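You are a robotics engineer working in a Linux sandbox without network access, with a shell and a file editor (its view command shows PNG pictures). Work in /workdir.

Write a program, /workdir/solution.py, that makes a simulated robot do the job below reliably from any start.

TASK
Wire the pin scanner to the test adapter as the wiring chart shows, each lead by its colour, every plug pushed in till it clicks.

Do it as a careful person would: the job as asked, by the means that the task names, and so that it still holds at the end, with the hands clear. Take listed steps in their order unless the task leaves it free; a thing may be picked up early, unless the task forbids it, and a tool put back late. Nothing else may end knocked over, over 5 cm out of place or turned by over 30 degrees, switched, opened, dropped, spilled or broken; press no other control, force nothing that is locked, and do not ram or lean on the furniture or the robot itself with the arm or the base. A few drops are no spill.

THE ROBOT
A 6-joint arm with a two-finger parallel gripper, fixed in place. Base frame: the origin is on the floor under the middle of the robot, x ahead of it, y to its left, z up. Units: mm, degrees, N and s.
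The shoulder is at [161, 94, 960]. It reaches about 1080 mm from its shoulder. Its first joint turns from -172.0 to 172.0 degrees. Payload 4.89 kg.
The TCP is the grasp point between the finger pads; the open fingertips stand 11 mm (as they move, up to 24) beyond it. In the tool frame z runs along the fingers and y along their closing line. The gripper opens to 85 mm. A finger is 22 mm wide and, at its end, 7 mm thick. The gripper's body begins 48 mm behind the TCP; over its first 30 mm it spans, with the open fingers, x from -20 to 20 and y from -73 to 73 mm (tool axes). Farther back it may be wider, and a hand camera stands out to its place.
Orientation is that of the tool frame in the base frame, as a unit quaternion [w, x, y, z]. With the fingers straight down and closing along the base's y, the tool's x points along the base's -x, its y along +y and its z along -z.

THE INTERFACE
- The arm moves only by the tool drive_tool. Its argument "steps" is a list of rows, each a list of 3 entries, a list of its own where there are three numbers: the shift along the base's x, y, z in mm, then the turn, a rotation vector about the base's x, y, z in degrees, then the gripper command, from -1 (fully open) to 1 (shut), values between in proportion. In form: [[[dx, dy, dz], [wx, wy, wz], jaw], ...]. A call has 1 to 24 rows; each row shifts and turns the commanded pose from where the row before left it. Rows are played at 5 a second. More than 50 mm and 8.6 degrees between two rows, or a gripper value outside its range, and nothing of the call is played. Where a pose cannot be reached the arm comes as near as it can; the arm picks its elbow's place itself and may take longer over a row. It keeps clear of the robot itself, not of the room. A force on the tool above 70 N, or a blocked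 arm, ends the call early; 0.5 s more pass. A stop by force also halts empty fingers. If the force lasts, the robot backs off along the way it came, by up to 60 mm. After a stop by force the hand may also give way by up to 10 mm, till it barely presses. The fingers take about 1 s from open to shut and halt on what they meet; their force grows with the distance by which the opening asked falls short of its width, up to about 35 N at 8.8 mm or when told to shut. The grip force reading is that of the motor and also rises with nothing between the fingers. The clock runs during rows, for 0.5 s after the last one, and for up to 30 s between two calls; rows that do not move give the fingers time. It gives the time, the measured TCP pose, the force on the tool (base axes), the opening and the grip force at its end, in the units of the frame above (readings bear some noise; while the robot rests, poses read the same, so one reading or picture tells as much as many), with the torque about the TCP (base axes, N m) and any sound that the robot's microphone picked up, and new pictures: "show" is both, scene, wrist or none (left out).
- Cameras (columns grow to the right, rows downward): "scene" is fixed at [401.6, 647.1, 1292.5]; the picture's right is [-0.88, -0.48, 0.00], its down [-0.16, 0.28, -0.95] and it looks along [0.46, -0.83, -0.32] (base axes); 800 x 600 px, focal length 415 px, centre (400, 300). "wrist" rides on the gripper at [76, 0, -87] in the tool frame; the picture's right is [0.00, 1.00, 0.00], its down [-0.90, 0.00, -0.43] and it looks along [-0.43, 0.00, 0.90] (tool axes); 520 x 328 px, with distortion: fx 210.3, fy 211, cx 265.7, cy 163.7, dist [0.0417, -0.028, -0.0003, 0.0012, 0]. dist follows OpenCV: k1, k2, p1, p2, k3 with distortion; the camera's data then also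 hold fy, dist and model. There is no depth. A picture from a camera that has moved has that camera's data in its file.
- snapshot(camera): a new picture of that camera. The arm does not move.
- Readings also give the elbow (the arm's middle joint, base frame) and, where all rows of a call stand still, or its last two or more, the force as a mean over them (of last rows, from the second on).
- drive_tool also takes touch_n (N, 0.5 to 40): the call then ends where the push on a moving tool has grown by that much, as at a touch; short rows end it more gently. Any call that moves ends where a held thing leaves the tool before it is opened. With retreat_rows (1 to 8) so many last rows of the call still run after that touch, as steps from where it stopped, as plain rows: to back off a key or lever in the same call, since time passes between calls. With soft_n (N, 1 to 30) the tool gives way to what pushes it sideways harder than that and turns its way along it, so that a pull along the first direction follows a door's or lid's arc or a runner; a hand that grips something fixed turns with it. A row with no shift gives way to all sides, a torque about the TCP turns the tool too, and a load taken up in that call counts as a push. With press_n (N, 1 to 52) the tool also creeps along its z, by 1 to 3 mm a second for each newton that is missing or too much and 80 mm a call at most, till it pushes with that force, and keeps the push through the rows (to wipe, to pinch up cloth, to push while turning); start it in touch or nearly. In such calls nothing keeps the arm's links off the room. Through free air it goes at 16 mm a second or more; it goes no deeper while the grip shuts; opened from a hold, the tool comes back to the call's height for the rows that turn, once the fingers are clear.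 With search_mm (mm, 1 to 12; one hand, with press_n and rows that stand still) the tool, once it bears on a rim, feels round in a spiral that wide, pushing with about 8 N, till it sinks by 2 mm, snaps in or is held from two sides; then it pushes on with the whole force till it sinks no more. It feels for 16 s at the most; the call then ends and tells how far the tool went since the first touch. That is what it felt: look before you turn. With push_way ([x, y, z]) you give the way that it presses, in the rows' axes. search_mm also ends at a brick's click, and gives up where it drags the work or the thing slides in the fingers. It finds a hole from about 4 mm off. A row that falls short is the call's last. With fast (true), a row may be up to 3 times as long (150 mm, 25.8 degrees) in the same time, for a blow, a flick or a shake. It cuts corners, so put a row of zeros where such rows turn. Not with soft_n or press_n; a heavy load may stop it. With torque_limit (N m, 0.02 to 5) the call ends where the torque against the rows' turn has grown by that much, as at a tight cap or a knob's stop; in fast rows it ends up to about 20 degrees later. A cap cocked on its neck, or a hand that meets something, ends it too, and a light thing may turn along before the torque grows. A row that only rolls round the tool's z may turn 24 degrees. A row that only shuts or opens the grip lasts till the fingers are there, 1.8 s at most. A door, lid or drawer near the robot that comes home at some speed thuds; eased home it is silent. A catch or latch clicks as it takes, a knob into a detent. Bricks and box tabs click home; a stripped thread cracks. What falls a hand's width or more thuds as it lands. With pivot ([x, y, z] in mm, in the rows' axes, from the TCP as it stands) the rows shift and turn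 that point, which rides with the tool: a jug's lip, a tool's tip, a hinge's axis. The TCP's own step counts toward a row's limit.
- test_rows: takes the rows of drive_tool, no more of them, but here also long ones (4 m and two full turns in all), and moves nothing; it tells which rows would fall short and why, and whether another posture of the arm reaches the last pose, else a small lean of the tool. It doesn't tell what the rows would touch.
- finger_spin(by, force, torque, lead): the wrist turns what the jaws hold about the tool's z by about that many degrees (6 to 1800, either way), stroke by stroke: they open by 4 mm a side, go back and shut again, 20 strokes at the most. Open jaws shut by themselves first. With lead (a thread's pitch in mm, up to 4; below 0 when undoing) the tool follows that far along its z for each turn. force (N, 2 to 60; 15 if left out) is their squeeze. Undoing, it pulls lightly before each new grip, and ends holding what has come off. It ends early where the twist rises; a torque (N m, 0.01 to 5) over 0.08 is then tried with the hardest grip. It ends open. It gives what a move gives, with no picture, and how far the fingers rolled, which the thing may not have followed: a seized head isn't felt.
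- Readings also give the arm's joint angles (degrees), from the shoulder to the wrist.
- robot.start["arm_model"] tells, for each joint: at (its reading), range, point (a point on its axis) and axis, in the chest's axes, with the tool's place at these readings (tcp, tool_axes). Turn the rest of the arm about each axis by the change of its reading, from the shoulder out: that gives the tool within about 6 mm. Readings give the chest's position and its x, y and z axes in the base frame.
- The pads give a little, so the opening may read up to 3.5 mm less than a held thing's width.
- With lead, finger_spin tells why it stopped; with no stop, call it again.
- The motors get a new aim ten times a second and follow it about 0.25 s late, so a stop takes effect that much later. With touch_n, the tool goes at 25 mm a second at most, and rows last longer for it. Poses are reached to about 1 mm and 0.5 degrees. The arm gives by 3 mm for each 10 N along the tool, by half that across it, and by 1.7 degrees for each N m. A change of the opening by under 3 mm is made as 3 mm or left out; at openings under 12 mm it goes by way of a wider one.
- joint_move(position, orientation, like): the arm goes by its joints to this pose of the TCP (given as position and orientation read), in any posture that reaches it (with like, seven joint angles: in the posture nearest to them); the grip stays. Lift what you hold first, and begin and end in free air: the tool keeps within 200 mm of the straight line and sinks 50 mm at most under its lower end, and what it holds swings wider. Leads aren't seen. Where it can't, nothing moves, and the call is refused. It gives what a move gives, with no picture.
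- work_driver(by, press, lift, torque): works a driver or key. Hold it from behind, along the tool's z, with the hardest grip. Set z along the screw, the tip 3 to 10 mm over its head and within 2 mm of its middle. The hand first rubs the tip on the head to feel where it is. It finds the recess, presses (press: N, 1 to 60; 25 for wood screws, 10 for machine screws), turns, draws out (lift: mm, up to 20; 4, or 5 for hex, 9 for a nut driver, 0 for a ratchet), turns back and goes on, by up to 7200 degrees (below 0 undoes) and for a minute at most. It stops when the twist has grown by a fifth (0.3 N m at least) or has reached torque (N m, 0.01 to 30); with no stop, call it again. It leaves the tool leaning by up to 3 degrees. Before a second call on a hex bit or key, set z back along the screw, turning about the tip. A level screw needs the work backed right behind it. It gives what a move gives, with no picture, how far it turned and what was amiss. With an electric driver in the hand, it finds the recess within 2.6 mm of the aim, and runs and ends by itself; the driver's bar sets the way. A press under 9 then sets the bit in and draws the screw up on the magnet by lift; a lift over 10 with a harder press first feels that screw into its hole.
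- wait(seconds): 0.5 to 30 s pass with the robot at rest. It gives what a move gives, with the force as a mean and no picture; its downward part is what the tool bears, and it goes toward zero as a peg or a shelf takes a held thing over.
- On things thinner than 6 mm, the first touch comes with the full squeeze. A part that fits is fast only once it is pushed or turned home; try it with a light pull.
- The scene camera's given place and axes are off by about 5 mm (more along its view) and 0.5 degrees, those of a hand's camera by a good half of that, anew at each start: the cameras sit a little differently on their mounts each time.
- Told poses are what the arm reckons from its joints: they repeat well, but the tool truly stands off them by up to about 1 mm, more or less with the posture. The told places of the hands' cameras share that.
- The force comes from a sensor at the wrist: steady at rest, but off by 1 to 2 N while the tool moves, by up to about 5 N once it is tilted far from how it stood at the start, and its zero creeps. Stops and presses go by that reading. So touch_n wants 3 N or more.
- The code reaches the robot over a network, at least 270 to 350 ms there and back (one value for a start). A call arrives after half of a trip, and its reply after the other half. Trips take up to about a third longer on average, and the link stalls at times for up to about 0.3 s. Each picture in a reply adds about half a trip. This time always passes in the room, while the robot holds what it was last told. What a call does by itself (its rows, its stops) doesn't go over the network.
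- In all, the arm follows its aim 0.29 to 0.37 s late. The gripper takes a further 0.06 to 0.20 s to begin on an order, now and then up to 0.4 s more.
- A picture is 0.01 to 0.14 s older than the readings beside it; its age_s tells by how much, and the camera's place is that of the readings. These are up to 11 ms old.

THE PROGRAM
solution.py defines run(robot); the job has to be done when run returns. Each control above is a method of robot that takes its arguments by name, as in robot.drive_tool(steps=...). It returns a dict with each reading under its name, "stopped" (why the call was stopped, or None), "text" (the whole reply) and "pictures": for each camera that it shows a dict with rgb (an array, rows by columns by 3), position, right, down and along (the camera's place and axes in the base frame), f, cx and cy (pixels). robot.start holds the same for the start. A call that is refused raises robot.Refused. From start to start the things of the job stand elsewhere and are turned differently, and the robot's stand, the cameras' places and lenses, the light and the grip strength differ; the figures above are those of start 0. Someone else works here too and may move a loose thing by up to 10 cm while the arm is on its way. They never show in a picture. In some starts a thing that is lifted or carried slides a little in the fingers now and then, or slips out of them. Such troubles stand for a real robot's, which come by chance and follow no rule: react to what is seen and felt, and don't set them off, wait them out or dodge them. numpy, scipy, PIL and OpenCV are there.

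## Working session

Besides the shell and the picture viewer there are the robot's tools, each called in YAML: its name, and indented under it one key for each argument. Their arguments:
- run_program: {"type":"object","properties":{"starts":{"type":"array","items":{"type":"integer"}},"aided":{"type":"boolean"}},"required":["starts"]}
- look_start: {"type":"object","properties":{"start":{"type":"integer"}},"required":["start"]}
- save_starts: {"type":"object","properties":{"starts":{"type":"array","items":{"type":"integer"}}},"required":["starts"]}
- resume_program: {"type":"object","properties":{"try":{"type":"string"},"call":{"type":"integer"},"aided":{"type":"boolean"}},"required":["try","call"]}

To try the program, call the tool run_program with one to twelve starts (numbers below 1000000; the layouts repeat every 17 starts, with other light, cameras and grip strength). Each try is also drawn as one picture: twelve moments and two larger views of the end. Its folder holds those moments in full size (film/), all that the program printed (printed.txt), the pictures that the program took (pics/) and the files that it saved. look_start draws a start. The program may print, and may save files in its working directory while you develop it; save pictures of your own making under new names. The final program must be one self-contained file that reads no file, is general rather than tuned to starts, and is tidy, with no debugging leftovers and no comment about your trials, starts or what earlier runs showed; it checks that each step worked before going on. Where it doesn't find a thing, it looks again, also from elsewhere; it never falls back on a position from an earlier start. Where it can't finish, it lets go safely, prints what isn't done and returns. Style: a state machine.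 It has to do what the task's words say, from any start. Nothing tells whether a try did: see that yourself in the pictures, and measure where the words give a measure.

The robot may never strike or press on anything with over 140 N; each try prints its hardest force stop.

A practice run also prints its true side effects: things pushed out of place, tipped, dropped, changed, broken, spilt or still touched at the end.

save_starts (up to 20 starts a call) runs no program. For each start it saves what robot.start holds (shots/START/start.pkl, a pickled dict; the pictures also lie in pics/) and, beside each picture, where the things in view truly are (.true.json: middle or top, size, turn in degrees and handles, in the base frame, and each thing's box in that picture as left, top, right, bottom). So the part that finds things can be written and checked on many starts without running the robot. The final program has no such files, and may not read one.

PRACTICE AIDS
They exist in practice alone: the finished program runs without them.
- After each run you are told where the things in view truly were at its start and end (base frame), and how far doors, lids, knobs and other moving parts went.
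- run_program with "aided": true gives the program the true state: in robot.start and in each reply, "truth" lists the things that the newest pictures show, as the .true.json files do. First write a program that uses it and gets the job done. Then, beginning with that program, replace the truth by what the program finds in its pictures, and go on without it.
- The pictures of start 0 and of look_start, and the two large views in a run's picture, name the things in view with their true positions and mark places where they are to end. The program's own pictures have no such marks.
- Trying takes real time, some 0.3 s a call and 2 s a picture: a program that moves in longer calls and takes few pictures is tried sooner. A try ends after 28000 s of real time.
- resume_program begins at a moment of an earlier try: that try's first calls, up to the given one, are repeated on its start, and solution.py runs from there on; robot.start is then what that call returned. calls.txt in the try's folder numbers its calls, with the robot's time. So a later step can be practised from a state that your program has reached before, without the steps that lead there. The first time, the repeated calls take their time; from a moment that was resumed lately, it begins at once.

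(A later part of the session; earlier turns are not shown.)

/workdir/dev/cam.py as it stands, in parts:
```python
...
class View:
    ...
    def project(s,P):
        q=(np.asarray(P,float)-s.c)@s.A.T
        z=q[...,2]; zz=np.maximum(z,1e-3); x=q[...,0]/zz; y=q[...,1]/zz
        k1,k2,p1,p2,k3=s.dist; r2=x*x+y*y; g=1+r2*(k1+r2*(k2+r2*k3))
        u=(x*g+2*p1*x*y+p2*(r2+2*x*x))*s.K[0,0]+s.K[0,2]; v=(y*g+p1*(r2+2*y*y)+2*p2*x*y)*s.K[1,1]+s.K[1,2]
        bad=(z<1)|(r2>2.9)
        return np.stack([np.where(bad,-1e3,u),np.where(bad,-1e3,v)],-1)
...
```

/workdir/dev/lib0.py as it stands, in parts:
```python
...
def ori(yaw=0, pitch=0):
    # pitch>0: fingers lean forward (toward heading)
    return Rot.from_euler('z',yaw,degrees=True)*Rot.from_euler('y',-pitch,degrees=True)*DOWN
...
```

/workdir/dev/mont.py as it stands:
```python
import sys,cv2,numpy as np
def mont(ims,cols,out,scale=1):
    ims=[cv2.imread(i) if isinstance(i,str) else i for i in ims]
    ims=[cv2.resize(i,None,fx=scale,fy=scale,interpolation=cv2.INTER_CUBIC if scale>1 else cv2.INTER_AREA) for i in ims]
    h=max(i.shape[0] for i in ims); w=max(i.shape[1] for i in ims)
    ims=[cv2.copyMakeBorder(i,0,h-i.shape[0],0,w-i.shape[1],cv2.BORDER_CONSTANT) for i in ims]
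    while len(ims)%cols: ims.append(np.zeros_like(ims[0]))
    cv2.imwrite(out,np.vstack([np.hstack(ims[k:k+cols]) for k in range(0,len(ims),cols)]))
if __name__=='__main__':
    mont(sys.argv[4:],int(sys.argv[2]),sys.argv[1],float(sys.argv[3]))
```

View /workdir/v/a.png

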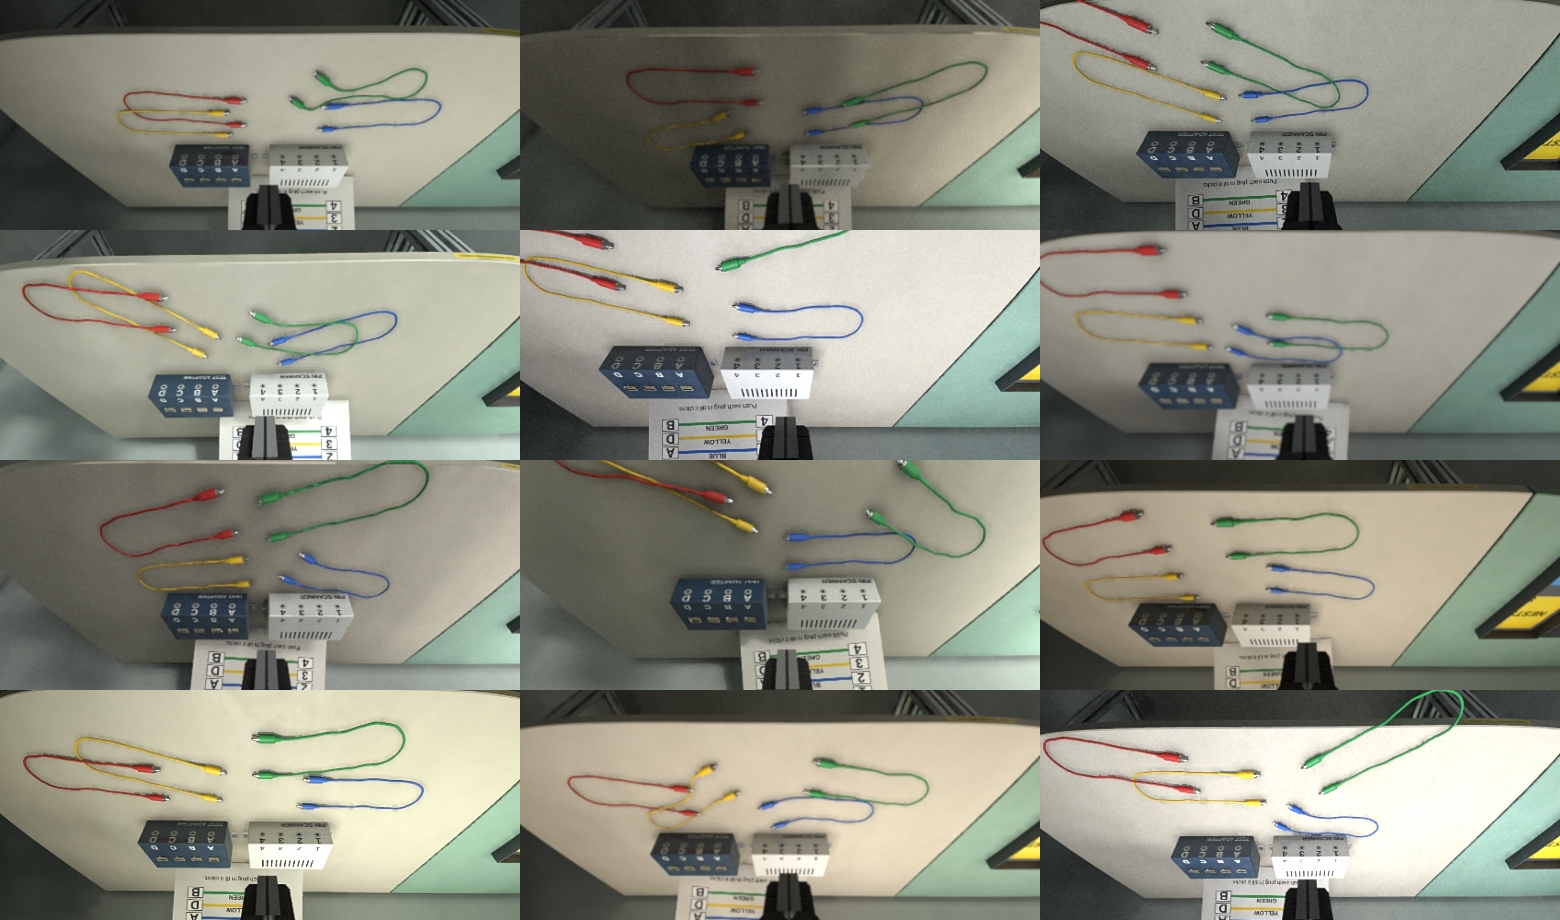

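View /workdir/v/b.png

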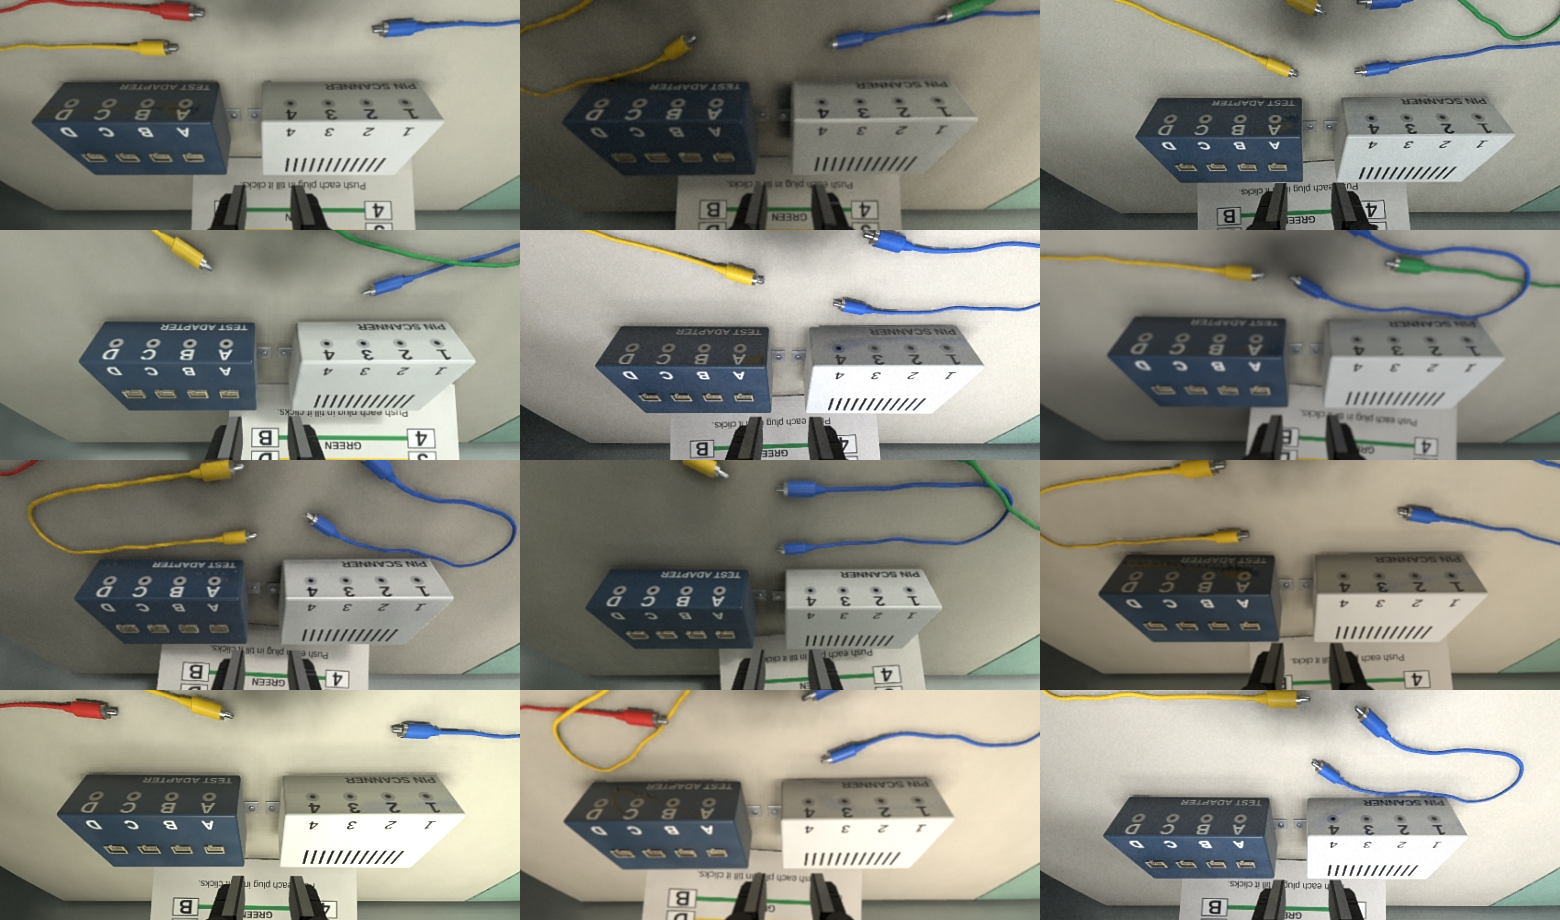

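```bash
cd /workdir
cat > dev/t2.py <<'EOF'
import pickle,sys,glob; sys.path.insert(0,'dev')
from cam import *; from mont import mont
D=sorted(glob.glob('runs/005*'))
ims=[]
for d in D:
    L=pickle.load(open(d+'/log.pkl','rb')); r=L[2]; v=View(r['pictures']['wrist'])
    im=v.rgb.astype(np.float32); g=im.sum(2); tab=np.median(im[g>np.median(g)],0)
    w=im*tab.mean()/tab
    hsv=cv2.cvtColor(w,cv2.COLOR_RGB2HSV); sat=(w.max(2)-w.min(2))/(w.max(2)+15)
    s=d[-2:]+str(tab.astype(int))
    seen=set()
    for t in r['truth']:
        if 'plug' in t['name'] and t['name'] not in seen:
            seen.add(t['name'])
            u,vv=np.round(v.project(t['centre'])).astype(int)
            s+=' %s h%.0f s%.2f v%.0f'%(t['name'][0],hsv[vv,u,0],sat[vv,u],hsv[vv,u,2])
    print(s)
    ims+=[v.rgb[:260,:,::-1],cv2.applyColorMap((sat[:260]*255).astype(np.uint8),cv2.COLORMAP_JET)]
mont([ims[i] for i in (2,3,6,7,10,11,22,23)],2,'v/a.png',1.3)
EOF
python3 dev/t2.py
```

```text
t1[166 166 151] r h359 s0.53 v174 b h222 s0.62 v181 y h47 s0.66 v197 g h143 s0.42 v125
12[108 106  95] r h352 s0.02 v20 b h226 s0.53 v105 y h50 s0.66 v74 g h143 s0.39 v96
14[161 162 152] r h1 s0.58 v106 b h222 s0.65 v140 y h49 s0.67 v159 g h143 s0.43 v88
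16[155 156 141] r h1 s0.56 v116 b h222 s0.62 v169 y h48 s0.57 v206 g h143 s0.44 v114
t2[202 200 193] r h360 s0.57 v194 b h222 s0.61 v223 y h48 s0.57 v220 g h84 s0.01 v17
t3[138 135 126] r h273 s0.04 v17 b h223 s0.60 v132 y h47 s0.66 v158 g h144 s0.50 v103
t4[147 144 132] r h1 s0.64 v121 b h224 s0.58 v184 y h47 s0.71 v177 g h141 s0.49 v110
t5[136 135 119] r h359 s0.61 v122 b h224 s0.60 v161 y h46 s0.60 v175 g h144 s0.41 v133
t6[166 156 136] r h43 s0.03 v121 b h222 s0.64 v177 y h48 s0.66 v153 g h139 s0.52 v94
t7[214 212 185] r h0 s0.64 v189 b h222 s0.63 v242 y h48 s0.56 v243 g h144 s0.38 v148
t8[206 194 171] r h360 s0.59 v176 b h224 s0.56 v177 y h48 s0.60 v222 g h142 s0.48 v154
t9[215 212 202] r h2 s0.62 v151 b h222 s0.65 v187 y h48 s0.63 v180 g h142 s0.56 v118
```

View /workdir/v/a.png

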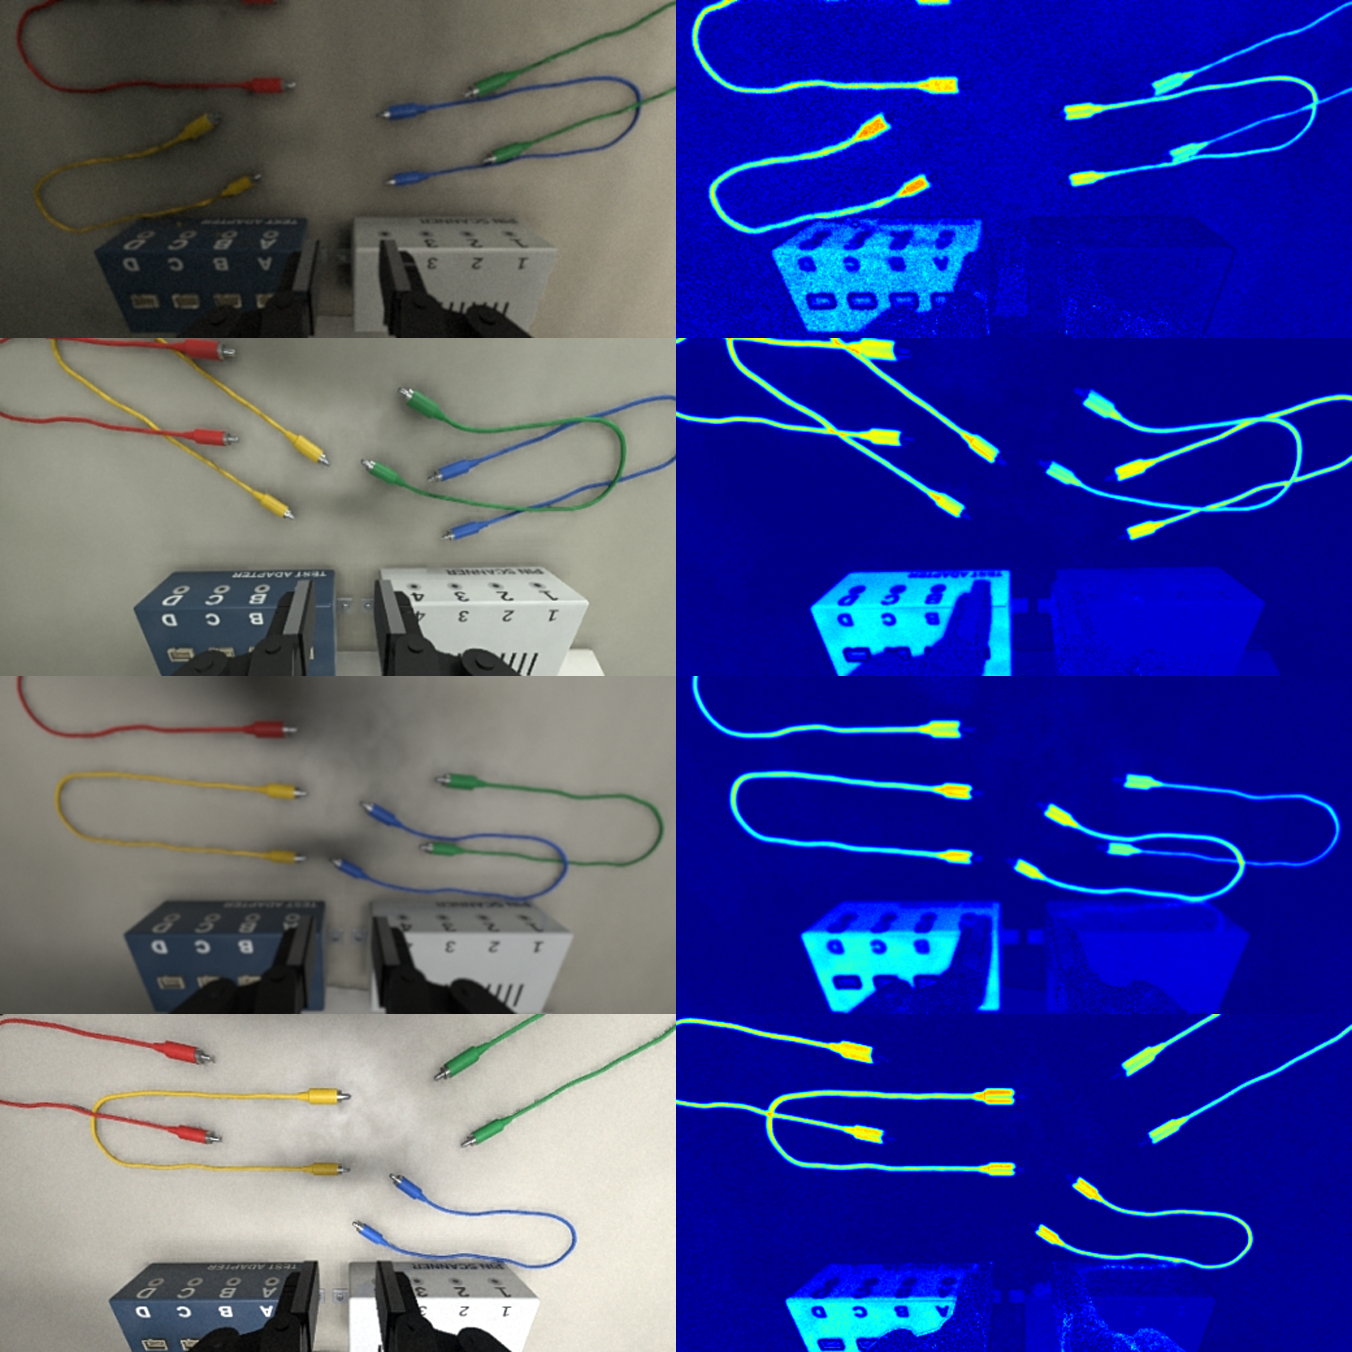

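```bash
cd /workdir && cat > dev/p1.py <<'EOF'
"""Wire the pin scanner to the test adapter as the wiring chart shows.

The wrist camera finds the two rows of sockets, reads the chart and maps the leads.
Each plug is then gripped by its barrel, lined up with its socket and pushed till it
clicks. Units are mm, degrees and N, in the base frame unless said otherwise.
"""
from dataclasses import dataclass
from itertools import product

import cv2
import numpy as np
from scipy import ndimage
from scipy.optimize import least_squares, linear_sum_assignment
from scipy.spatial import cKDTree
from scipy.spatial.transform import Rotation

UP = np.array([0.0, 0.0, 1.0])

# Hue and saturation of each lead's colour in a white-balanced picture.
COLOURS = {"red": (0, 0.58), "yellow": (48, 0.62), "green": (143, 0.44), "blue": (222, 0.58)}

# The two boxes.
LABELS = {"scanner": "1234", "adapter": "ABCD"}
BOX_WIDTH, BOX_DEPTH, BOX_HEIGHT = 200.0, 120.0, 75.0
SOCKET_PITCH, SOCKET_HEIGHT = 45, 45.0
HOLE_RADIUS, RING_RADIUS = 3.5, 8.0
SOCKET_SHADES = {"scanner": (0.25, 0.8, 1.0), "adapter": (0.25, 1.0, 0.45)}  # hole, ring, face

# A plug, along its axis from the middle of its barrel.
BARREL_HALF, BARREL_RADIUS = 14.0, 7.0
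SLEEVE_END, COLLAR_END, PIN_END = -25.0, 18.0, 27.0
CABLE_RADIUS = 2.0

FINGERTIP = 24.0  # how far the nearly shut fingers end beyond the TCP


# ----------------------------------------------------------------------------- geometry

def heading_vector(yaw):
    return np.array([np.cos(np.radians(yaw)), np.sin(np.radians(yaw)), 0.0])


def heading_of(vector):
    return float(np.degrees(np.arctan2(vector[1], vector[0])))


def wrap(angle):
    return (angle + 180.0) % 360.0 - 180.0


def hand_attitude(yaw, tilt=0.0, roll=0.0):
    """Fingers down and the camera looking toward yaw; tilt swings the fingertips forward."""
    return Rotation.from_euler("ZXY", [yaw, roll, 180.0 - tilt], degrees=True)


def plane_grid(origin, across, down, columns, rows):
    return origin + columns[None, :, None] * across + rows[:, None, None] * down


def peak(score):
    """Column, row (to a fraction of a cell) and height of a map's maximum."""
    row, col = np.unravel_index(np.argmax(score), score.shape)

    def refine(line, i):
        if not 0 < i < len(line) - 1:
            return float(i)
        bend = line[i - 1] - 2 * line[i] + line[i + 1]
        return i + (0.5 * (line[i - 1] - line[i + 1]) / bend if bend < 0 else 0.0)

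    return refine(score[row], col), refine(score[:, col], row), float(score[row, col])


@dataclass
class Box:
    """A box, given by the middle of its row of sockets and the way that plugs go in."""
    name: str
    middle: np.ndarray
    yaw: float

    @property
    def inward(self):
        return heading_vector(self.yaw)

    @property
    def left(self):
        return heading_vector(self.yaw + 90)

    def socket(self, index):
        return self.middle + (1.5 - index) * SOCKET_PITCH * self.left

    def corners(self):
        return np.array([self.middle + a * self.inward + b * self.left + (c - SOCKET_HEIGHT) * UP
                         for a, b, c in product((0, BOX_DEPTH), (-BOX_WIDTH / 2, BOX_WIDTH / 2),
                                                (0, BOX_HEIGHT))])

    def distance(self, points):
        half = np.array([BOX_DEPTH, BOX_WIDTH, BOX_HEIGHT]) / 2
        local = (points - self.corners().mean(0)) @ np.array([self.inward, self.left, UP]).T
        return block_distance(local, half)


def block_distance(points, half):
    """Signed distance of points from a block of these half sizes about the origin."""
    excess = np.abs(points) - half
    return np.linalg.norm(np.maximum(excess, 0), axis=-1) + np.minimum(excess.max(-1), 0)


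# ------------------------------------------------------------------------------- camera

class View:
    """A wrist picture. mount corrects the camera's told place (3 shifts, 3 turns)."""

    def __init__(self, reply, mount):
        picture = reply["pictures"]["wrist"]
        self.rgb = np.asarray(picture["rgb"], np.float32)
        self.grey = self.rgb.mean(2)
        self.told_centre = np.array(picture["position"], float)
        self.told_axes = np.array([picture["right"], picture["down"], picture["along"]], float)
        self.lens = np.array([[picture["f"], 0, picture["cx"]],
                              [0, picture.get("fy", picture["f"]), picture["cy"]], [0, 0, 1.0]])
        self.distortion = np.array(picture.get("dist", np.zeros(5)), float)
        self.tcp, self.attitude = pose_of(reply)
        self.opening = reply["grip_width"]
        self.remount(mount)

        white = np.median(self.rgb[self.grey >= np.percentile(self.grey, 60)], axis=0) + 1
        balanced = cv2.GaussianBlur(self.rgb * (white.mean() / white), (0, 0), 0.6)
        self.white = float(white.mean())
        self.value = balanced.max(2)
        self.hue = cv2.cvtColor(balanced, cv2.COLOR_RGB2HSV)[..., 0]
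        self.saturation = (self.value - balanced.min(2)) / (self.value + 12)

    def remount(self, mount):
        self.centre = self.told_centre + mount[:3] @ self.told_axes
        self.axes = Rotation.from_rotvec(mount[3:], degrees=True).as_matrix() @ self.told_axes

    def project(self, points):
        local = (np.asarray(points, float) - self.centre) @ self.axes.T
        depth = np.maximum(local[..., 2], 1e-3)
        x, y = local[..., 0] / depth, local[..., 1] / depth
        k1, k2, p1, p2, k3 = self.distortion
        shrink = np.minimum(1, 8 / np.maximum(np.hypot(x, y), 1e-9))
        x, y = x * shrink, y * shrink
        r2 = np.minimum(x * x + y * y, 2.6)  # the lens model holds within the picture only
        gain = 1 + r2 * (k1 + r2 * (k2 + r2 * k3))
        u = x * gain + 2 * p1 * x * y + p2 * (r2 + 2 * x * x)
        v = y * gain + p1 * (r2 + 2 * y * y) + 2 * p2 * x * y
        return np.stack([u * self.lens[0, 0] + self.lens[0, 2],
                         v * self.lens[1, 1] + self.lens[1, 2]], -1)

    def rays(self, pixels):
        flat = cv2.undistortPoints(np.asarray(pixels, float).reshape(-1, 1, 2),
                                   self.lens, self.distortion).reshape(-1, 2)
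        rays = np.c_[flat, np.ones(len(flat))] @ self.axes
        return rays / np.linalg.norm(rays, axis=1, keepdims=True)

    def sample(self, image, points, outside=0.0):
        """The image's values where a 2-d array of points appears."""
        pixels = self.project(points).astype(np.float32)
        return cv2.remap(image, pixels[..., 0], pixels[..., 1], cv2.INTER_LINEAR,
                         borderValue=outside)

    def tint(self, colour):
        """How much of each pixel is of this colour, from 0 to 1."""
        hue, saturation = COLOURS[colour]
        match = np.clip((30 - np.abs(wrap(self.hue - hue))) / 12, 0, 1)
        return (match * np.clip(self.saturation / (0.8 * saturation), 0, 1)).astype(np.float32)


def pose_of(reply):
    w, x, y, z = reply["orientation"]
    return np.array(reply["position"], float), Rotation.from_quat([x, y, z, w])


# ------------------------------------------------------------------------------ sockets

def spot_adapter(view):
    """Rough places of dark blue blocks that may be the adapter, ranged by their size."""
    blue = (np.abs(view.hue - 218) < 25) & (view.saturation > 0.16) & (view.value < view.white)
    blue = cv2.morphologyEx(cv2.medianBlur(blue.astype(np.uint8), 9), cv2.MORPH_OPEN,
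                            np.ones((9, 9), np.uint8))
    count, labels, stats, _ = cv2.connectedComponentsWithStats(blue)
    places = []
    for i in sorted(range(1, count), key=lambda k: -stats[k, cv2.CC_STAT_AREA]):
        rays = view.rays(np.argwhere(labels == i)[:, ::-1])
        if len(rays) < 400 or rays[:, 2].max() > -0.15:
            continue
        flat = rays[:, :2] / -rays[:, 2:]
        middle, size, _ = cv2.minAreaRect(flat.astype(np.float32))
        places.append(view.centre + np.array([*middle, -1.0]) * BOX_WIDTH / max(size))
    return places


def socket_template(name, cell):
    steps = np.arange(-round(10 / cell), round(10 / cell) + 1) * cell
    radius = np.hypot(*np.meshgrid(steps, steps))
    hole, ring, face = SOCKET_SHADES[name]
    edges = [HOLE_RADIUS - 1, HOLE_RADIUS + 1, RING_RADIUS - 1, RING_RADIUS + 1]
    return np.interp(radius, edges, [hole, ring, ring, face]).astype(np.float32)


def find_boxes(view, guess, yaw_guess):
    """Search upright planes round the guess for each box's row of four sockets."""
    columns, rows = np.arange(-320.0, 321), np.arange(-80.0, 81)
    best = {name: (0.55, None) for name in LABELS}
    for yaw, scale in product(yaw_guess + np.arange(-24, 25, 4), 1.02 ** np.arange(-18, 19)):
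        origin = view.centre + scale * (guess - view.centre)
        right = heading_vector(yaw - 90)
        face = view.sample(view.grey, plane_grid(origin, right, -UP, columns, rows))
        for name in LABELS:
            match = cv2.matchTemplate(face, socket_template(name, 1.0), cv2.TM_CCOEFF_NORMED)
            span = match.shape[1] - 3 * SOCKET_PITCH
            four = np.array([match[:, k * SOCKET_PITCH:k * SOCKET_PITCH + span] for k in range(4)])
            col, row, score = peak((four.mean(0) + four.min(0)) / 2)
            if score > best[name][0]:
                across = columns[0] + col + 10 + 1.5 * SOCKET_PITCH
                middle = origin + across * right - (rows[0] + row + 10) * UP
                best[name] = (score, Box(name, middle, float(yaw)))
    return {name: box for name, (_, box) in best.items() if box}


def find_socket(view, box, index, reach):
    """Where on the box's face the view shows this socket, or None."""
    cell = 0.4
    steps = np.arange(-round((10 + reach) / cell), round((10 + reach) / cell) + 1) * cell
    grid = plane_grid(box.socket(index), -box.left, -UP, steps, steps)
    match = cv2.matchTemplate(view.sample(view.grey, grid), socket_template(box.name, cell),
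                              cv2.TM_CCOEFF_NORMED)
    col, row, score = peak(match)
    across, down = (np.array([col, row]) - (len(match) - 1) / 2) * cell
    if score < 0.75 or max(abs(across), abs(down)) > reach - cell:
        return None
    return box.socket(index) - across * box.left - down * UP


def adjust_rig(views, boxes, mount, reach):
    """Fit the boxes and the camera's mount to the sockets that the views show."""
    names = list(boxes)
    sightings = []
    for view in views:
        view.remount(mount)
        for name, index in product(names, range(4)):
            seen = find_socket(view, boxes[name], index, reach)
            if seen is not None:
                sightings.append((view, name, index, view.project(seen)))

    def unpack(x):
        return {name: Box(name, x[6 + 4 * k:9 + 4 * k], x[9 + 4 * k])
                for k, name in enumerate(names)}

    def misfit(x):
        fitted = unpack(x)
        for view in views:
            view.remount(x[:6])
        errors = [(view.project(fitted[name].socket(index)) - pixel) / 0.3
                  for view, name, index, pixel in sightings]
        return np.concatenate(errors + [x[:3] / 2.0, x[3:6] / 0.25, (x[6:] - start[6:]) / 30])

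    start = np.concatenate([mount] + [[*boxes[name].middle, boxes[name].yaw] for name in names])
    x = least_squares(misfit, start, loss="soft_l1", f_scale=2.0).x
    counts = [sum(name == sighting[1] for sighting in sightings) for name in names]
    return unpack(x), x[:6], min(counts)


EOF
cat > dev/t3.py <<'EOF'
import pickle,sys,glob,time; sys.path.insert(0,'dev')
from p1 import *
for d in sorted(glob.glob('runs/005*')):
    L=pickle.load(open(d+'/log.pkl','rb')); V=[View(r,np.zeros(6)) for r in L]
    P=spot_adapter(V[0]); t=time.time()
    B=find_boxes(V[1],P[0]+[-50,130,-30],0)
    print(d[-2:],np.round(P),[(b.middle.round(1),b.yaw) for b in B.values()],round(time.time()-t,1))
EOF
python3 dev/t3.py
```

```text
t1 [[ 939. -146.  816.]] [(array([898. , 109.4, 784.8]), 0.0), (array([ 901.3, -150.6,  782.2]), 0.0)] 7.0
12 [[ 939. -199.  795.]
 [1037. -104.  723.]] [(array([898.9, 111.8, 783.1]), 0.0), (array([ 902.2, -149.2,  781.5]), 0.0)] 4.3
14 [[ 806. -241.  857.]] [] 4.5
16 [[ 871. -176.  840.]] [] 4.4
t2 [[ 805. -261.  847.]] [(array([798.2, -40.2, 784.6]), 0.0), (array([ 798.2, -302.3,  784. ]), 0.0)] 4.7
t3 [[ 816. -244.  857.]] [] 5.4
t4 [[ 863. -143.  818.]] [(array([854.2, 110.2, 784.2]), 0.0), (array([ 854.2, -148.9,  783.6]), 0.0)] 4.7
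t5 [[ 809. -147.  817.]] [(array([804.6, 109.4, 782.1]), 0.0), (array([ 804.6, -151.8,  783.4]), 0.0)] 4.7
t6 [[ 866. -287.  857.]] [] 4.6
t7 [[ 887. -196.  818.]] [(array([850. ,  60.1, 783.2]), 0.0), (array([ 846.6, -198.7,  784.3]), 0.0)] 5.1
t8 [[ 941. -237.  816.]] [(array([898.1,  10.5, 782.5]), 0.0), (array([ 901.8, -249.7,  779.3]), 0.0)] 5.8
t9 [[ 882. -220.  842.]] [] 5.5
```

```bash
cd /workdir && python3 - <<'EOF'
s=open('dev/p1.py').read()
s=s.replace("np.array([*middle, -1.0]) * BOX_WIDTH / max(size))","np.array([*middle, -1.0]) * 1.1 * BOX_WIDTH / max(size))")
s=s.replace("np.arange(-80.0, 81)","np.arange(-50.0, 111)")
s=s.replace("np.arange(-24, 25, 4), 1.02 ** np.arange(-18, 19)","np.arange(-20, 21, 4), 1.02 ** np.arange(-18, 19)")
open('dev/p1.py','w').write(s)
EOF
cat > dev/p3.py <<'EOF'
# ---------------------------------------------------------------------------------- arm

class Arm:
    """Moves the tool and keeps the latest readings and all sounds heard."""

    def __init__(self, robot):
        self.robot = robot
        self.reply = robot.start
        self.jaw = -1.0
        self.mount = np.zeros(6)
        self.sounds = []
        first = View(robot.start, self.mount)
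        self.eye = first.attitude.inv().apply(first.centre - first.tcp)
        gaze = first.attitude.inv().apply(first.axes[2])
        self.gaze_tilt = float(np.degrees(np.arctan2(-gaze[0], gaze[2])))

    @property
    def position(self):
        return pose_of(self.reply)[0]

    @property
    def attitude(self):
        return pose_of(self.reply)[1]

    @property
    def force(self):
        return np.array(self.reply.get("mean force", self.reply["ft_force"]), float)

    @property
    def opening(self):
        return self.reply["grip_width"]

    def drive(self, moves, **options):
        """Play (shift, turn) rows. True if nothing stopped them."""
        steps = [[[float(v) for v in shift], [float(v) for v in turn], self.jaw]
                 for shift, turn in moves]
        self.reply = self.robot.drive_tool(steps=steps, **options)
        if self.reply.get("heard"):
            self.sounds.append(str(self.reply["heard"]))
        return not self.reply["stopped"]

    def rest(self, rows=2, **options):
        return self.drive([(np.zeros(3), np.zeros(3))] * rows, **options)

    def move(self, position, attitude=None, step=45.0, rest=0, show="none", **options):
        """Go in a straight line. True if nothing stopped the move."""
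        shift = np.asarray(position, float) - self.position
        turn = np.zeros(3)
        if attitude is not None:
            turn = (attitude * self.attitude.inv()).as_rotvec(degrees=True)
        count = int(max(1, np.ceil(np.linalg.norm(shift) / step), np.ceil(np.linalg.norm(turn) / 8)))
        moves = [(shift / count, turn / count)] * count + [(np.zeros(3), np.zeros(3))] * rest
        while len(moves) > 24:
            if not self.drive(moves[:24], **options):
                return False
            moves = moves[24:]
        return self.drive(moves, show=show, **options)

    def set_opening(self, width):
        """The opening that the fingers take up with the next rows."""
        self.jaw = float(np.clip(1 - 2 * width / 85, -1, 1))

    def view(self):
        if not self.reply.get("pictures", {}).get("wrist"):
            self.rest(1, show="wrist")
        return View(self.reply, self.mount)

    def look_at(self, target, distance, yaw, slant, above=15.0):
        """View the target along a line that leans from the vertical by slant.

        The target appears by the angle above clear of the picture's middle, away from the fingers.
        """
        sight = np.sin(np.radians(slant)) * heading_vector(yaw) - np.cos(np.radians(slant)) * UP
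        attitude = hand_attitude(yaw, slant + above - self.gaze_tilt)
        self.move(target - distance * sight - attitude.apply(self.eye), attitude, rest=2, show="wrist")
        return self.view()


EOF
cat > dev/rec.py <<'EOF'

import pickle as _pickle
class _Rec:
    def __init__(s, robot):
        s._r=robot; s.start=robot.start; s.Refused=robot.Refused; s.log=[('start',{},robot.start)]
    def __getattr__(s,name):
        f=getattr(s._r,name)
        def g(**k):
            r=f(**k); s.log.append((name,k,r)); return r
        return g
_run=run
def run(robot):
    rec=_Rec(robot)
    try: _run(rec)
    finally: _pickle.dump(rec.log,open('log.pkl','wb'))
EOF
cat dev/p1.py dev/p3.py > solution.py; sed -n '/^def rep/,$p' dev/lib0.py >> solution.py; cat >> solution.py <<'EOF'
def run(robot):
    a=Arm(robot); a.set_opening(85)
    a.move([560,0,1080],hand_attitude(0,30),rest=2,show='wrist')
    g=spot_adapter(a.view())[0]+[-40,130,-20]
    v=a.look_at(g,300,0,45)
    B=find_boxes(v,spot_adapter(v)[0]+[-40,130,-20],0)
    S,A=B['scanner'],B['adapter']; M=(S.middle+A.middle)/2
    V=[v,a.look_at(S.middle,190,-35,58),a.look_at(S.middle,190,35,45),a.look_at(M,220,0,36,5),a.look_at(A.middle,190,-35,45),a.look_at(A.middle,190,35,58)]
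    for reach in (9,4):
        B,a.mount,n=adjust_rig(V,B,a.mount,reach)
    print([(b.middle.round(1).tolist(),round(float(b.yaw),1)) for b in B.values()],a.mount.round(2),n)
    S,A=B['scanner'],B['adapter']; M=(S.middle+A.middle)/2
    a.look_at(M+[270,0,88],370,0,63)
    for dy,dx in ((150,-150),(0,-90),(-150,-150)):
        a.look_at(M+[dx,dy,-45],250,0,0,20)
EOF
cat dev/rec.py >> solution.py; python3 -c "
import sys; sys.path.insert(0,'dev')
from p1 import *; from lib0 import ori
print((hand_attitude(30,20)*ori(30,20).inv()).magnitude())"
```

```text
1.766354016019247e-16
```

run_program:
  starts: [6,8,11,12,13,15]
  aided: true

```text
start 6: the program ran to its end; ended at 37 s after 11 calls; force stops 0; side effects: none; picture: runs/006_start6/film.png
truly, at the start (base frame, mm): red lead middle [719.0, -443.0, 743.0]; red plug middle [657.0, -311.0, 747.0], turned 169.0 degrees; red plug middle [728.0, -297.0, 747.0], turned 52.0 degrees; blue lead middle [833.0, 70.0, 743.0]; blue plug middle [773.0, -63.0, 747.0], turned -4.0 degrees; blue plug middle [844.0, -76.0, 747.0], turned 158.0 degrees; yellow lead middle [847.0, -446.0, 743.0]; yellow plug middle [798.0, -308.0, 747.0], turned 19.0 degrees; yellow plug middle [870.0, -301.0, 747.0], turned 17.0 degrees; green lead middle [698.0, -4.0, 743.0]; green plug middle [669.0, -148.0, 747.0], turned 24.0 degrees; green plug middle [741.0, -144.0, 747.0], turned 178.0 degrees
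truly, at the end (base frame, mm): red lead middle [719.0, -443.0, 743.0]; red plug middle [657.0, -311.0, 747.0], turned 169.0 degrees; red plug middle [728.0, -297.0, 747.0], turned 52.0 degrees; blue lead middle [833.0, 70.0, 743.0]; blue plug middle [773.0, -63.0, 747.0], turned -4.0 degrees; blue plug middle [844.0, -76.0, 747.0], turned 158.0 degrees; yellow lead middle [847.0, -446.0, 743.0]; yellow plug middle [798.0, -308.0, 747.0], turned 19.0 degrees; yellow plug middle [870.0, -301.0, 747.0], turned 17.0 degrees; green lead middle [698.0, -4.0, 743.0]; green plug middle [669.0, -148.0, 747.0], turned 24.0 degrees; green plug middle [741.0, -144.0, 747.0], turned 178.0 degrees
[([899.4, -89.8, 785.4], 0.1), ([899.5, -349.8, 785.8], -0.0)] [-0.16  1.44  1.92  0.3  -0.16  0.01] 18

start 8: the program ran to its end; ended at 36 s after 11 calls; force stops 0; side effects: none; picture: runs/006_start8/film.png
truly, at the start (base frame, mm): red lead middle [766.0, -371.0, 743.0]; red plug middle [749.0, -226.0, 747.0], turned 125.0 degrees; red plug middle [820.0, -235.0, 747.0], turned 7.0 degrees; blue lead middle [813.0, 106.0, 743.0]; blue plug middle [794.0, -46.0, 747.0], turned 26.0 degrees; blue plug middle [860.0, -19.0, 747.0], turned -163.0 degrees; yellow lead middle [814.0, -256.0, 743.0]; yellow plug middle [703.0, -159.0, 747.0], turned 37.0 degrees; yellow plug middle [767.0, -126.0, 747.0], turned 31.0 degrees; green lead middle [750.0, 206.0, 743.0]; green plug middle [688.0, 73.0, 747.0], turned 13.0 degrees; green plug middle [759.0, 60.0, 747.0], turned 163.0 degrees
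truly, at the end (base frame, mm): red lead middle [766.0, -371.0, 743.0]; red plug middle [749.0, -226.0, 747.0], turned 125.0 degrees; red plug middle [820.0, -235.0, 747.0], turned 7.0 degrees; blue lead middle [813.0, 106.0, 743.0]; blue plug middle [794.0, -46.0, 747.0], turned 26.0 degrees; blue plug middle [860.0, -19.0, 747.0], turned -163.0 degrees; yellow lead middle [814.0, -256.0, 743.0]; yellow plug middle [703.0, -159.0, 747.0], turned 37.0 degrees; yellow plug middle [767.0, -126.0, 747.0], turned 31.0 degrees; green lead middle [750.0, 206.0, 743.0]; green plug middle [688.0, 73.0, 747.0], turned 13.0 degrees; green plug middle [759.0, 60.0, 747.0], turned 163.0 degrees; wiring chart middle [1158.0, -147.0, 873.0], turned -97.0 degrees
[([899.9, 10.4, 784.3], -0.0), ([900.0, -249.8, 784.3], -0.0)] [-0.88  1.33 -2.54  0.32  0.1  -0.05] 17

start 11: the program ran to its end; ended at 37 s after 11 calls; force stops 0; side effects: none; picture: runs/006_start11/film.png
truly, at the start (base frame, mm): red lead middle [675.0, -453.0, 743.0]; red plug middle [703.0, -310.0, 747.0], turned -88.0 degrees; red plug middle [770.0, -341.0, 747.0], turned 3.0 degrees; blue lead middle [762.0, 75.0, 743.0]; blue plug middle [730.0, -68.0, 747.0], turned 8.0 degrees; blue plug middle [802.0, -66.0, 747.0], turned 170.0 degrees; yellow lead middle [731.0, -317.0, 743.0]; yellow plug middle [745.0, -171.0, 747.0], turned 9.0 degrees; yellow plug middle [813.0, -195.0, 747.0], turned -3.0 degrees; green lead middle [617.0, -27.0, 743.0]; green plug middle [627.0, -173.0, 747.0], turned 40.0 degrees; green plug middle [695.0, -151.0, 747.0], turned -167.0 degrees
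truly, at the end (base frame, mm): red lead middle [675.0, -453.0, 743.0]; red plug middle [703.0, -310.0, 747.0], turned -88.0 degrees; red plug middle [770.0, -341.0, 747.0], turned 3.0 degrees; blue lead middle [762.0, 75.0, 743.0]; blue plug middle [730.0, -68.0, 747.0], turned 8.0 degrees; blue plug middle [802.0, -66.0, 747.0], turned 170.0 degrees; yellow lead middle [731.0, -317.0, 743.0]; yellow plug middle [745.0, -171.0, 747.0], turned 9.0 degrees; yellow plug middle [813.0, -195.0, 747.0], turned -3.0 degrees; green lead middle [617.0, -27.0, 743.0]; green plug middle [627.0, -173.0, 747.0], turned 40.0 degrees; green plug middle [695.0, -151.0, 747.0], turned -167.0 degrees; wiring chart middle [1121.0, -184.0, 873.0], turned -97.0 degrees
[([849.4, -40.8, 783.8], 0.0), ([849.4, -300.7, 784.0], 0.0)] [-1.32  0.6  -0.64 -0.16 -0.03 -0.33] 20

start 12: the program ran to its end; ended at 37 s after 11 calls; force stops 0; side effects: none; picture: runs/006_start12/film.png
truly, at the start (base frame, mm): red lead middle [718.0, -218.0, 743.0]; red plug middle [681.0, -76.0, 747.0], turned 159.0 degrees; red plug middle [753.0, -76.0, 747.0], turned 41.0 degrees; blue lead middle [792.0, 203.0, 743.0]; blue plug middle [778.0, 56.0, 747.0], turned 14.0 degrees; blue plug middle [849.0, 68.0, 747.0], turned 176.0 degrees; yellow lead middle [867.0, -269.0, 743.0]; yellow plug middle [792.0, -152.0, 747.0], turned 34.0 degrees; yellow plug middle [856.0, -119.0, 747.0], turned 33.0 degrees; green lead middle [732.0, 288.0, 744.0]; green plug middle [753.0, 140.0, 747.0], turned -166.0 degrees; green plug middle [820.0, 173.0, 747.0], turned -161.0 degrees
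truly, at the end (base frame, mm): red lead middle [718.0, -218.0, 743.0]; red plug middle [681.0, -76.0, 747.0], turned 159.0 degrees; red plug middle [753.0, -76.0, 747.0], turned 41.0 degrees; blue lead middle [792.0, 203.0, 743.0]; blue plug middle [778.0, 56.0, 747.0], turned 14.0 degrees; blue plug middle [849.0, 68.0, 747.0], turned 176.0 degrees; yellow lead middle [867.0, -269.0, 743.0]; yellow plug middle [792.0, -152.0, 747.0], turned 34.0 degrees; yellow plug middle [856.0, -119.0, 747.0], turned 33.0 degrees; green lead middle [732.0, 288.0, 744.0]; green plug middle [753.0, 140.0, 747.0], turned -166.0 degrees; green plug middle [820.0, 173.0, 747.0], turned -161.0 degrees; wiring chart middle [1158.0, 4.0, 873.0], turned -91.0 degrees
[([899.7, 110.3, 784.2], 0.0), ([899.9, -149.7, 784.2], 0.0)] [-1.33  0.47 -0.52  0.08  0.14 -0.26] 17

start 13: the program ran to its end; ended at 37 s after 11 calls; force stops 0; side effects: none; picture: runs/006_start13/film.png
truly, at the start (base frame, mm): red lead middle [696.0, -390.0, 743.0]; red plug middle [619.0, -264.0, 747.0], turned 22.0 degrees; red plug middle [687.0, -245.0, 747.0], turned -164.0 degrees; blue lead middle [782.0, 30.0, 743.0]; blue plug middle [735.0, -101.0, 747.0], turned -11.0 degrees; blue plug middle [804.0, -119.0, 747.0], turned 161.0 degrees; yellow lead middle [773.0, -347.0, 743.0]; yellow plug middle [749.0, -203.0, 747.0], turned 3.0 degrees; yellow plug middle [820.0, -208.0, 747.0], turned 169.0 degrees; green lead middle [634.0, 120.0, 743.0]; green plug middle [638.0, -27.0, 747.0], turned 37.0 degrees; green plug middle [707.0, -7.0, 747.0], turned -169.0 degrees
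truly, at the end (base frame, mm): red lead middle [696.0, -390.0, 743.0]; red plug middle [619.0, -264.0, 747.0], turned 22.0 degrees; red plug middle [687.0, -245.0, 747.0], turned -164.0 degrees; blue lead middle [782.0, 30.0, 743.0]; blue plug middle [735.0, -101.0, 747.0], turned -11.0 degrees; blue plug middle [804.0, -119.0, 747.0], turned 161.0 degrees; yellow lead middle [773.0, -347.0, 743.0]; yellow plug middle [749.0, -203.0, 747.0], turned 3.0 degrees; yellow plug middle [820.0, -208.0, 747.0], turned 169.0 degrees; green lead middle [634.0, 120.0, 743.0]; green plug middle [638.0, -27.0, 747.0], turned 37.0 degrees; green plug middle [707.0, -7.0, 747.0], turned -169.0 degrees; wiring chart middle [1089.0, -248.0, 873.0], turned -92.0 degrees
[([849.6, -39.9, 784.1], 0.1), ([849.7, -299.9, 784.5], 0.0)] [-4.71 -1.24  2.36  0.15 -0.04  0.03] 17

start 15: the program ran to its end; ended at 37 s after 11 calls; force stops 0; side effects: none; picture: runs/006_start15/film.png
truly, at the start (base frame, mm): red lead middle [739.0, -297.0, 745.0]; red plug middle [675.0, -170.0, 747.0], turned -179.0 degrees; red plug middle [740.0, -148.0, 747.0], turned -27.0 degrees; blue lead middle [781.0, 187.0, 743.0]; blue plug middle [773.0, 41.0, 747.0], turned 15.0 degrees; blue plug middle [843.0, 54.0, 747.0], turned 178.0 degrees; yellow lead middle [773.0, -277.0, 743.0]; yellow plug middle [802.0, -133.0, 747.0], turned 155.0 degrees; yellow plug middle [867.0, -167.0, 747.0], turned 158.0 degrees; green lead middle [737.0, 77.0, 743.0]; green plug middle [737.0, -36.0, 747.0], turned -6.0 degrees; green plug middle [805.0, -58.0, 747.0], turned 158.0 degrees
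truly, at the end (base frame, mm): red lead middle [739.0, -297.0, 745.0]; red plug middle [675.0, -170.0, 747.0], turned -179.0 degrees; red plug middle [740.0, -148.0, 747.0], turned -27.0 degrees; blue lead middle [781.0, 187.0, 743.0]; blue plug middle [773.0, 41.0, 747.0], turned 15.0 degrees; blue plug middle [843.0, 54.0, 747.0], turned 178.0 degrees; yellow lead middle [773.0, -277.0, 743.0]; yellow plug middle [802.0, -133.0, 747.0], turned 155.0 degrees; yellow plug middle [867.0, -167.0, 747.0], turned 158.0 degrees; green lead middle [737.0, 77.0, 743.0]; green plug middle [737.0, -36.0, 747.0], turned -6.0 degrees; green plug middle [805.0, -58.0, 747.0], turned 158.0 degrees; wiring chart middle [1181.0, -39.0, 873.0], turned -88.0 degrees
[([899.6, 10.6, 784.0], 0.0), ([899.8, -249.2, 783.7], -0.0)] [-0.86  0.55  5.09 -0.12  0.12 -0.16] 20
```

```bash
cd /workdir
cat > dev/load6.py <<'EOF'
import pickle,sys,glob,time; sys.path.insert(0,'dev')
from mont import mont
exec(open('dev/p1.py').read())
import os
if os.path.exists('dev/p2.py'): exec(open('dev/p2.py').read())
RIG={6:(900,-90),8:(900,10),11:(850,-40),12:(900,110),13:(850,-40),15:(900,10)}
def load(s):
    L=pickle.load(open(f'runs/006_start{s}/log.pkl','rb')); V=[View(r,np.zeros(6)) for _,_,r in L]
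    x,y=RIG[s]; B={'scanner':Box('scanner',np.array([x,y,785.]),0),'adapter':Box('adapter',np.array([x,y-260,785.]),0)}; m=np.zeros(6)
    for reach in (9,4): B,m,n=adjust_rig(V[2:8],B,m,reach)
    for v in V: v.remount(m)
    return L,V,B
EOF
cat > dev/t4.py <<'EOF'
exec(open('dev/load6.py').read())
ims=[]
for s in (6,12,15):
    L,V,B=load(s)
    for i in (8,2,10):
        im=V[i].rgb[:,:,::-1].astype(np.uint8).copy()
        if i==2:
            for b in B.values():
                for p in V[i].project(b.corners()): cv2.circle(im,tuple(np.round(p).astype(int)),1,(0,0,255),-1)
        ims.append(im)
mont(ims,3,'v/a.png',1.1)
EOF
python3 dev/t4.py
```

```text
(no output)
```

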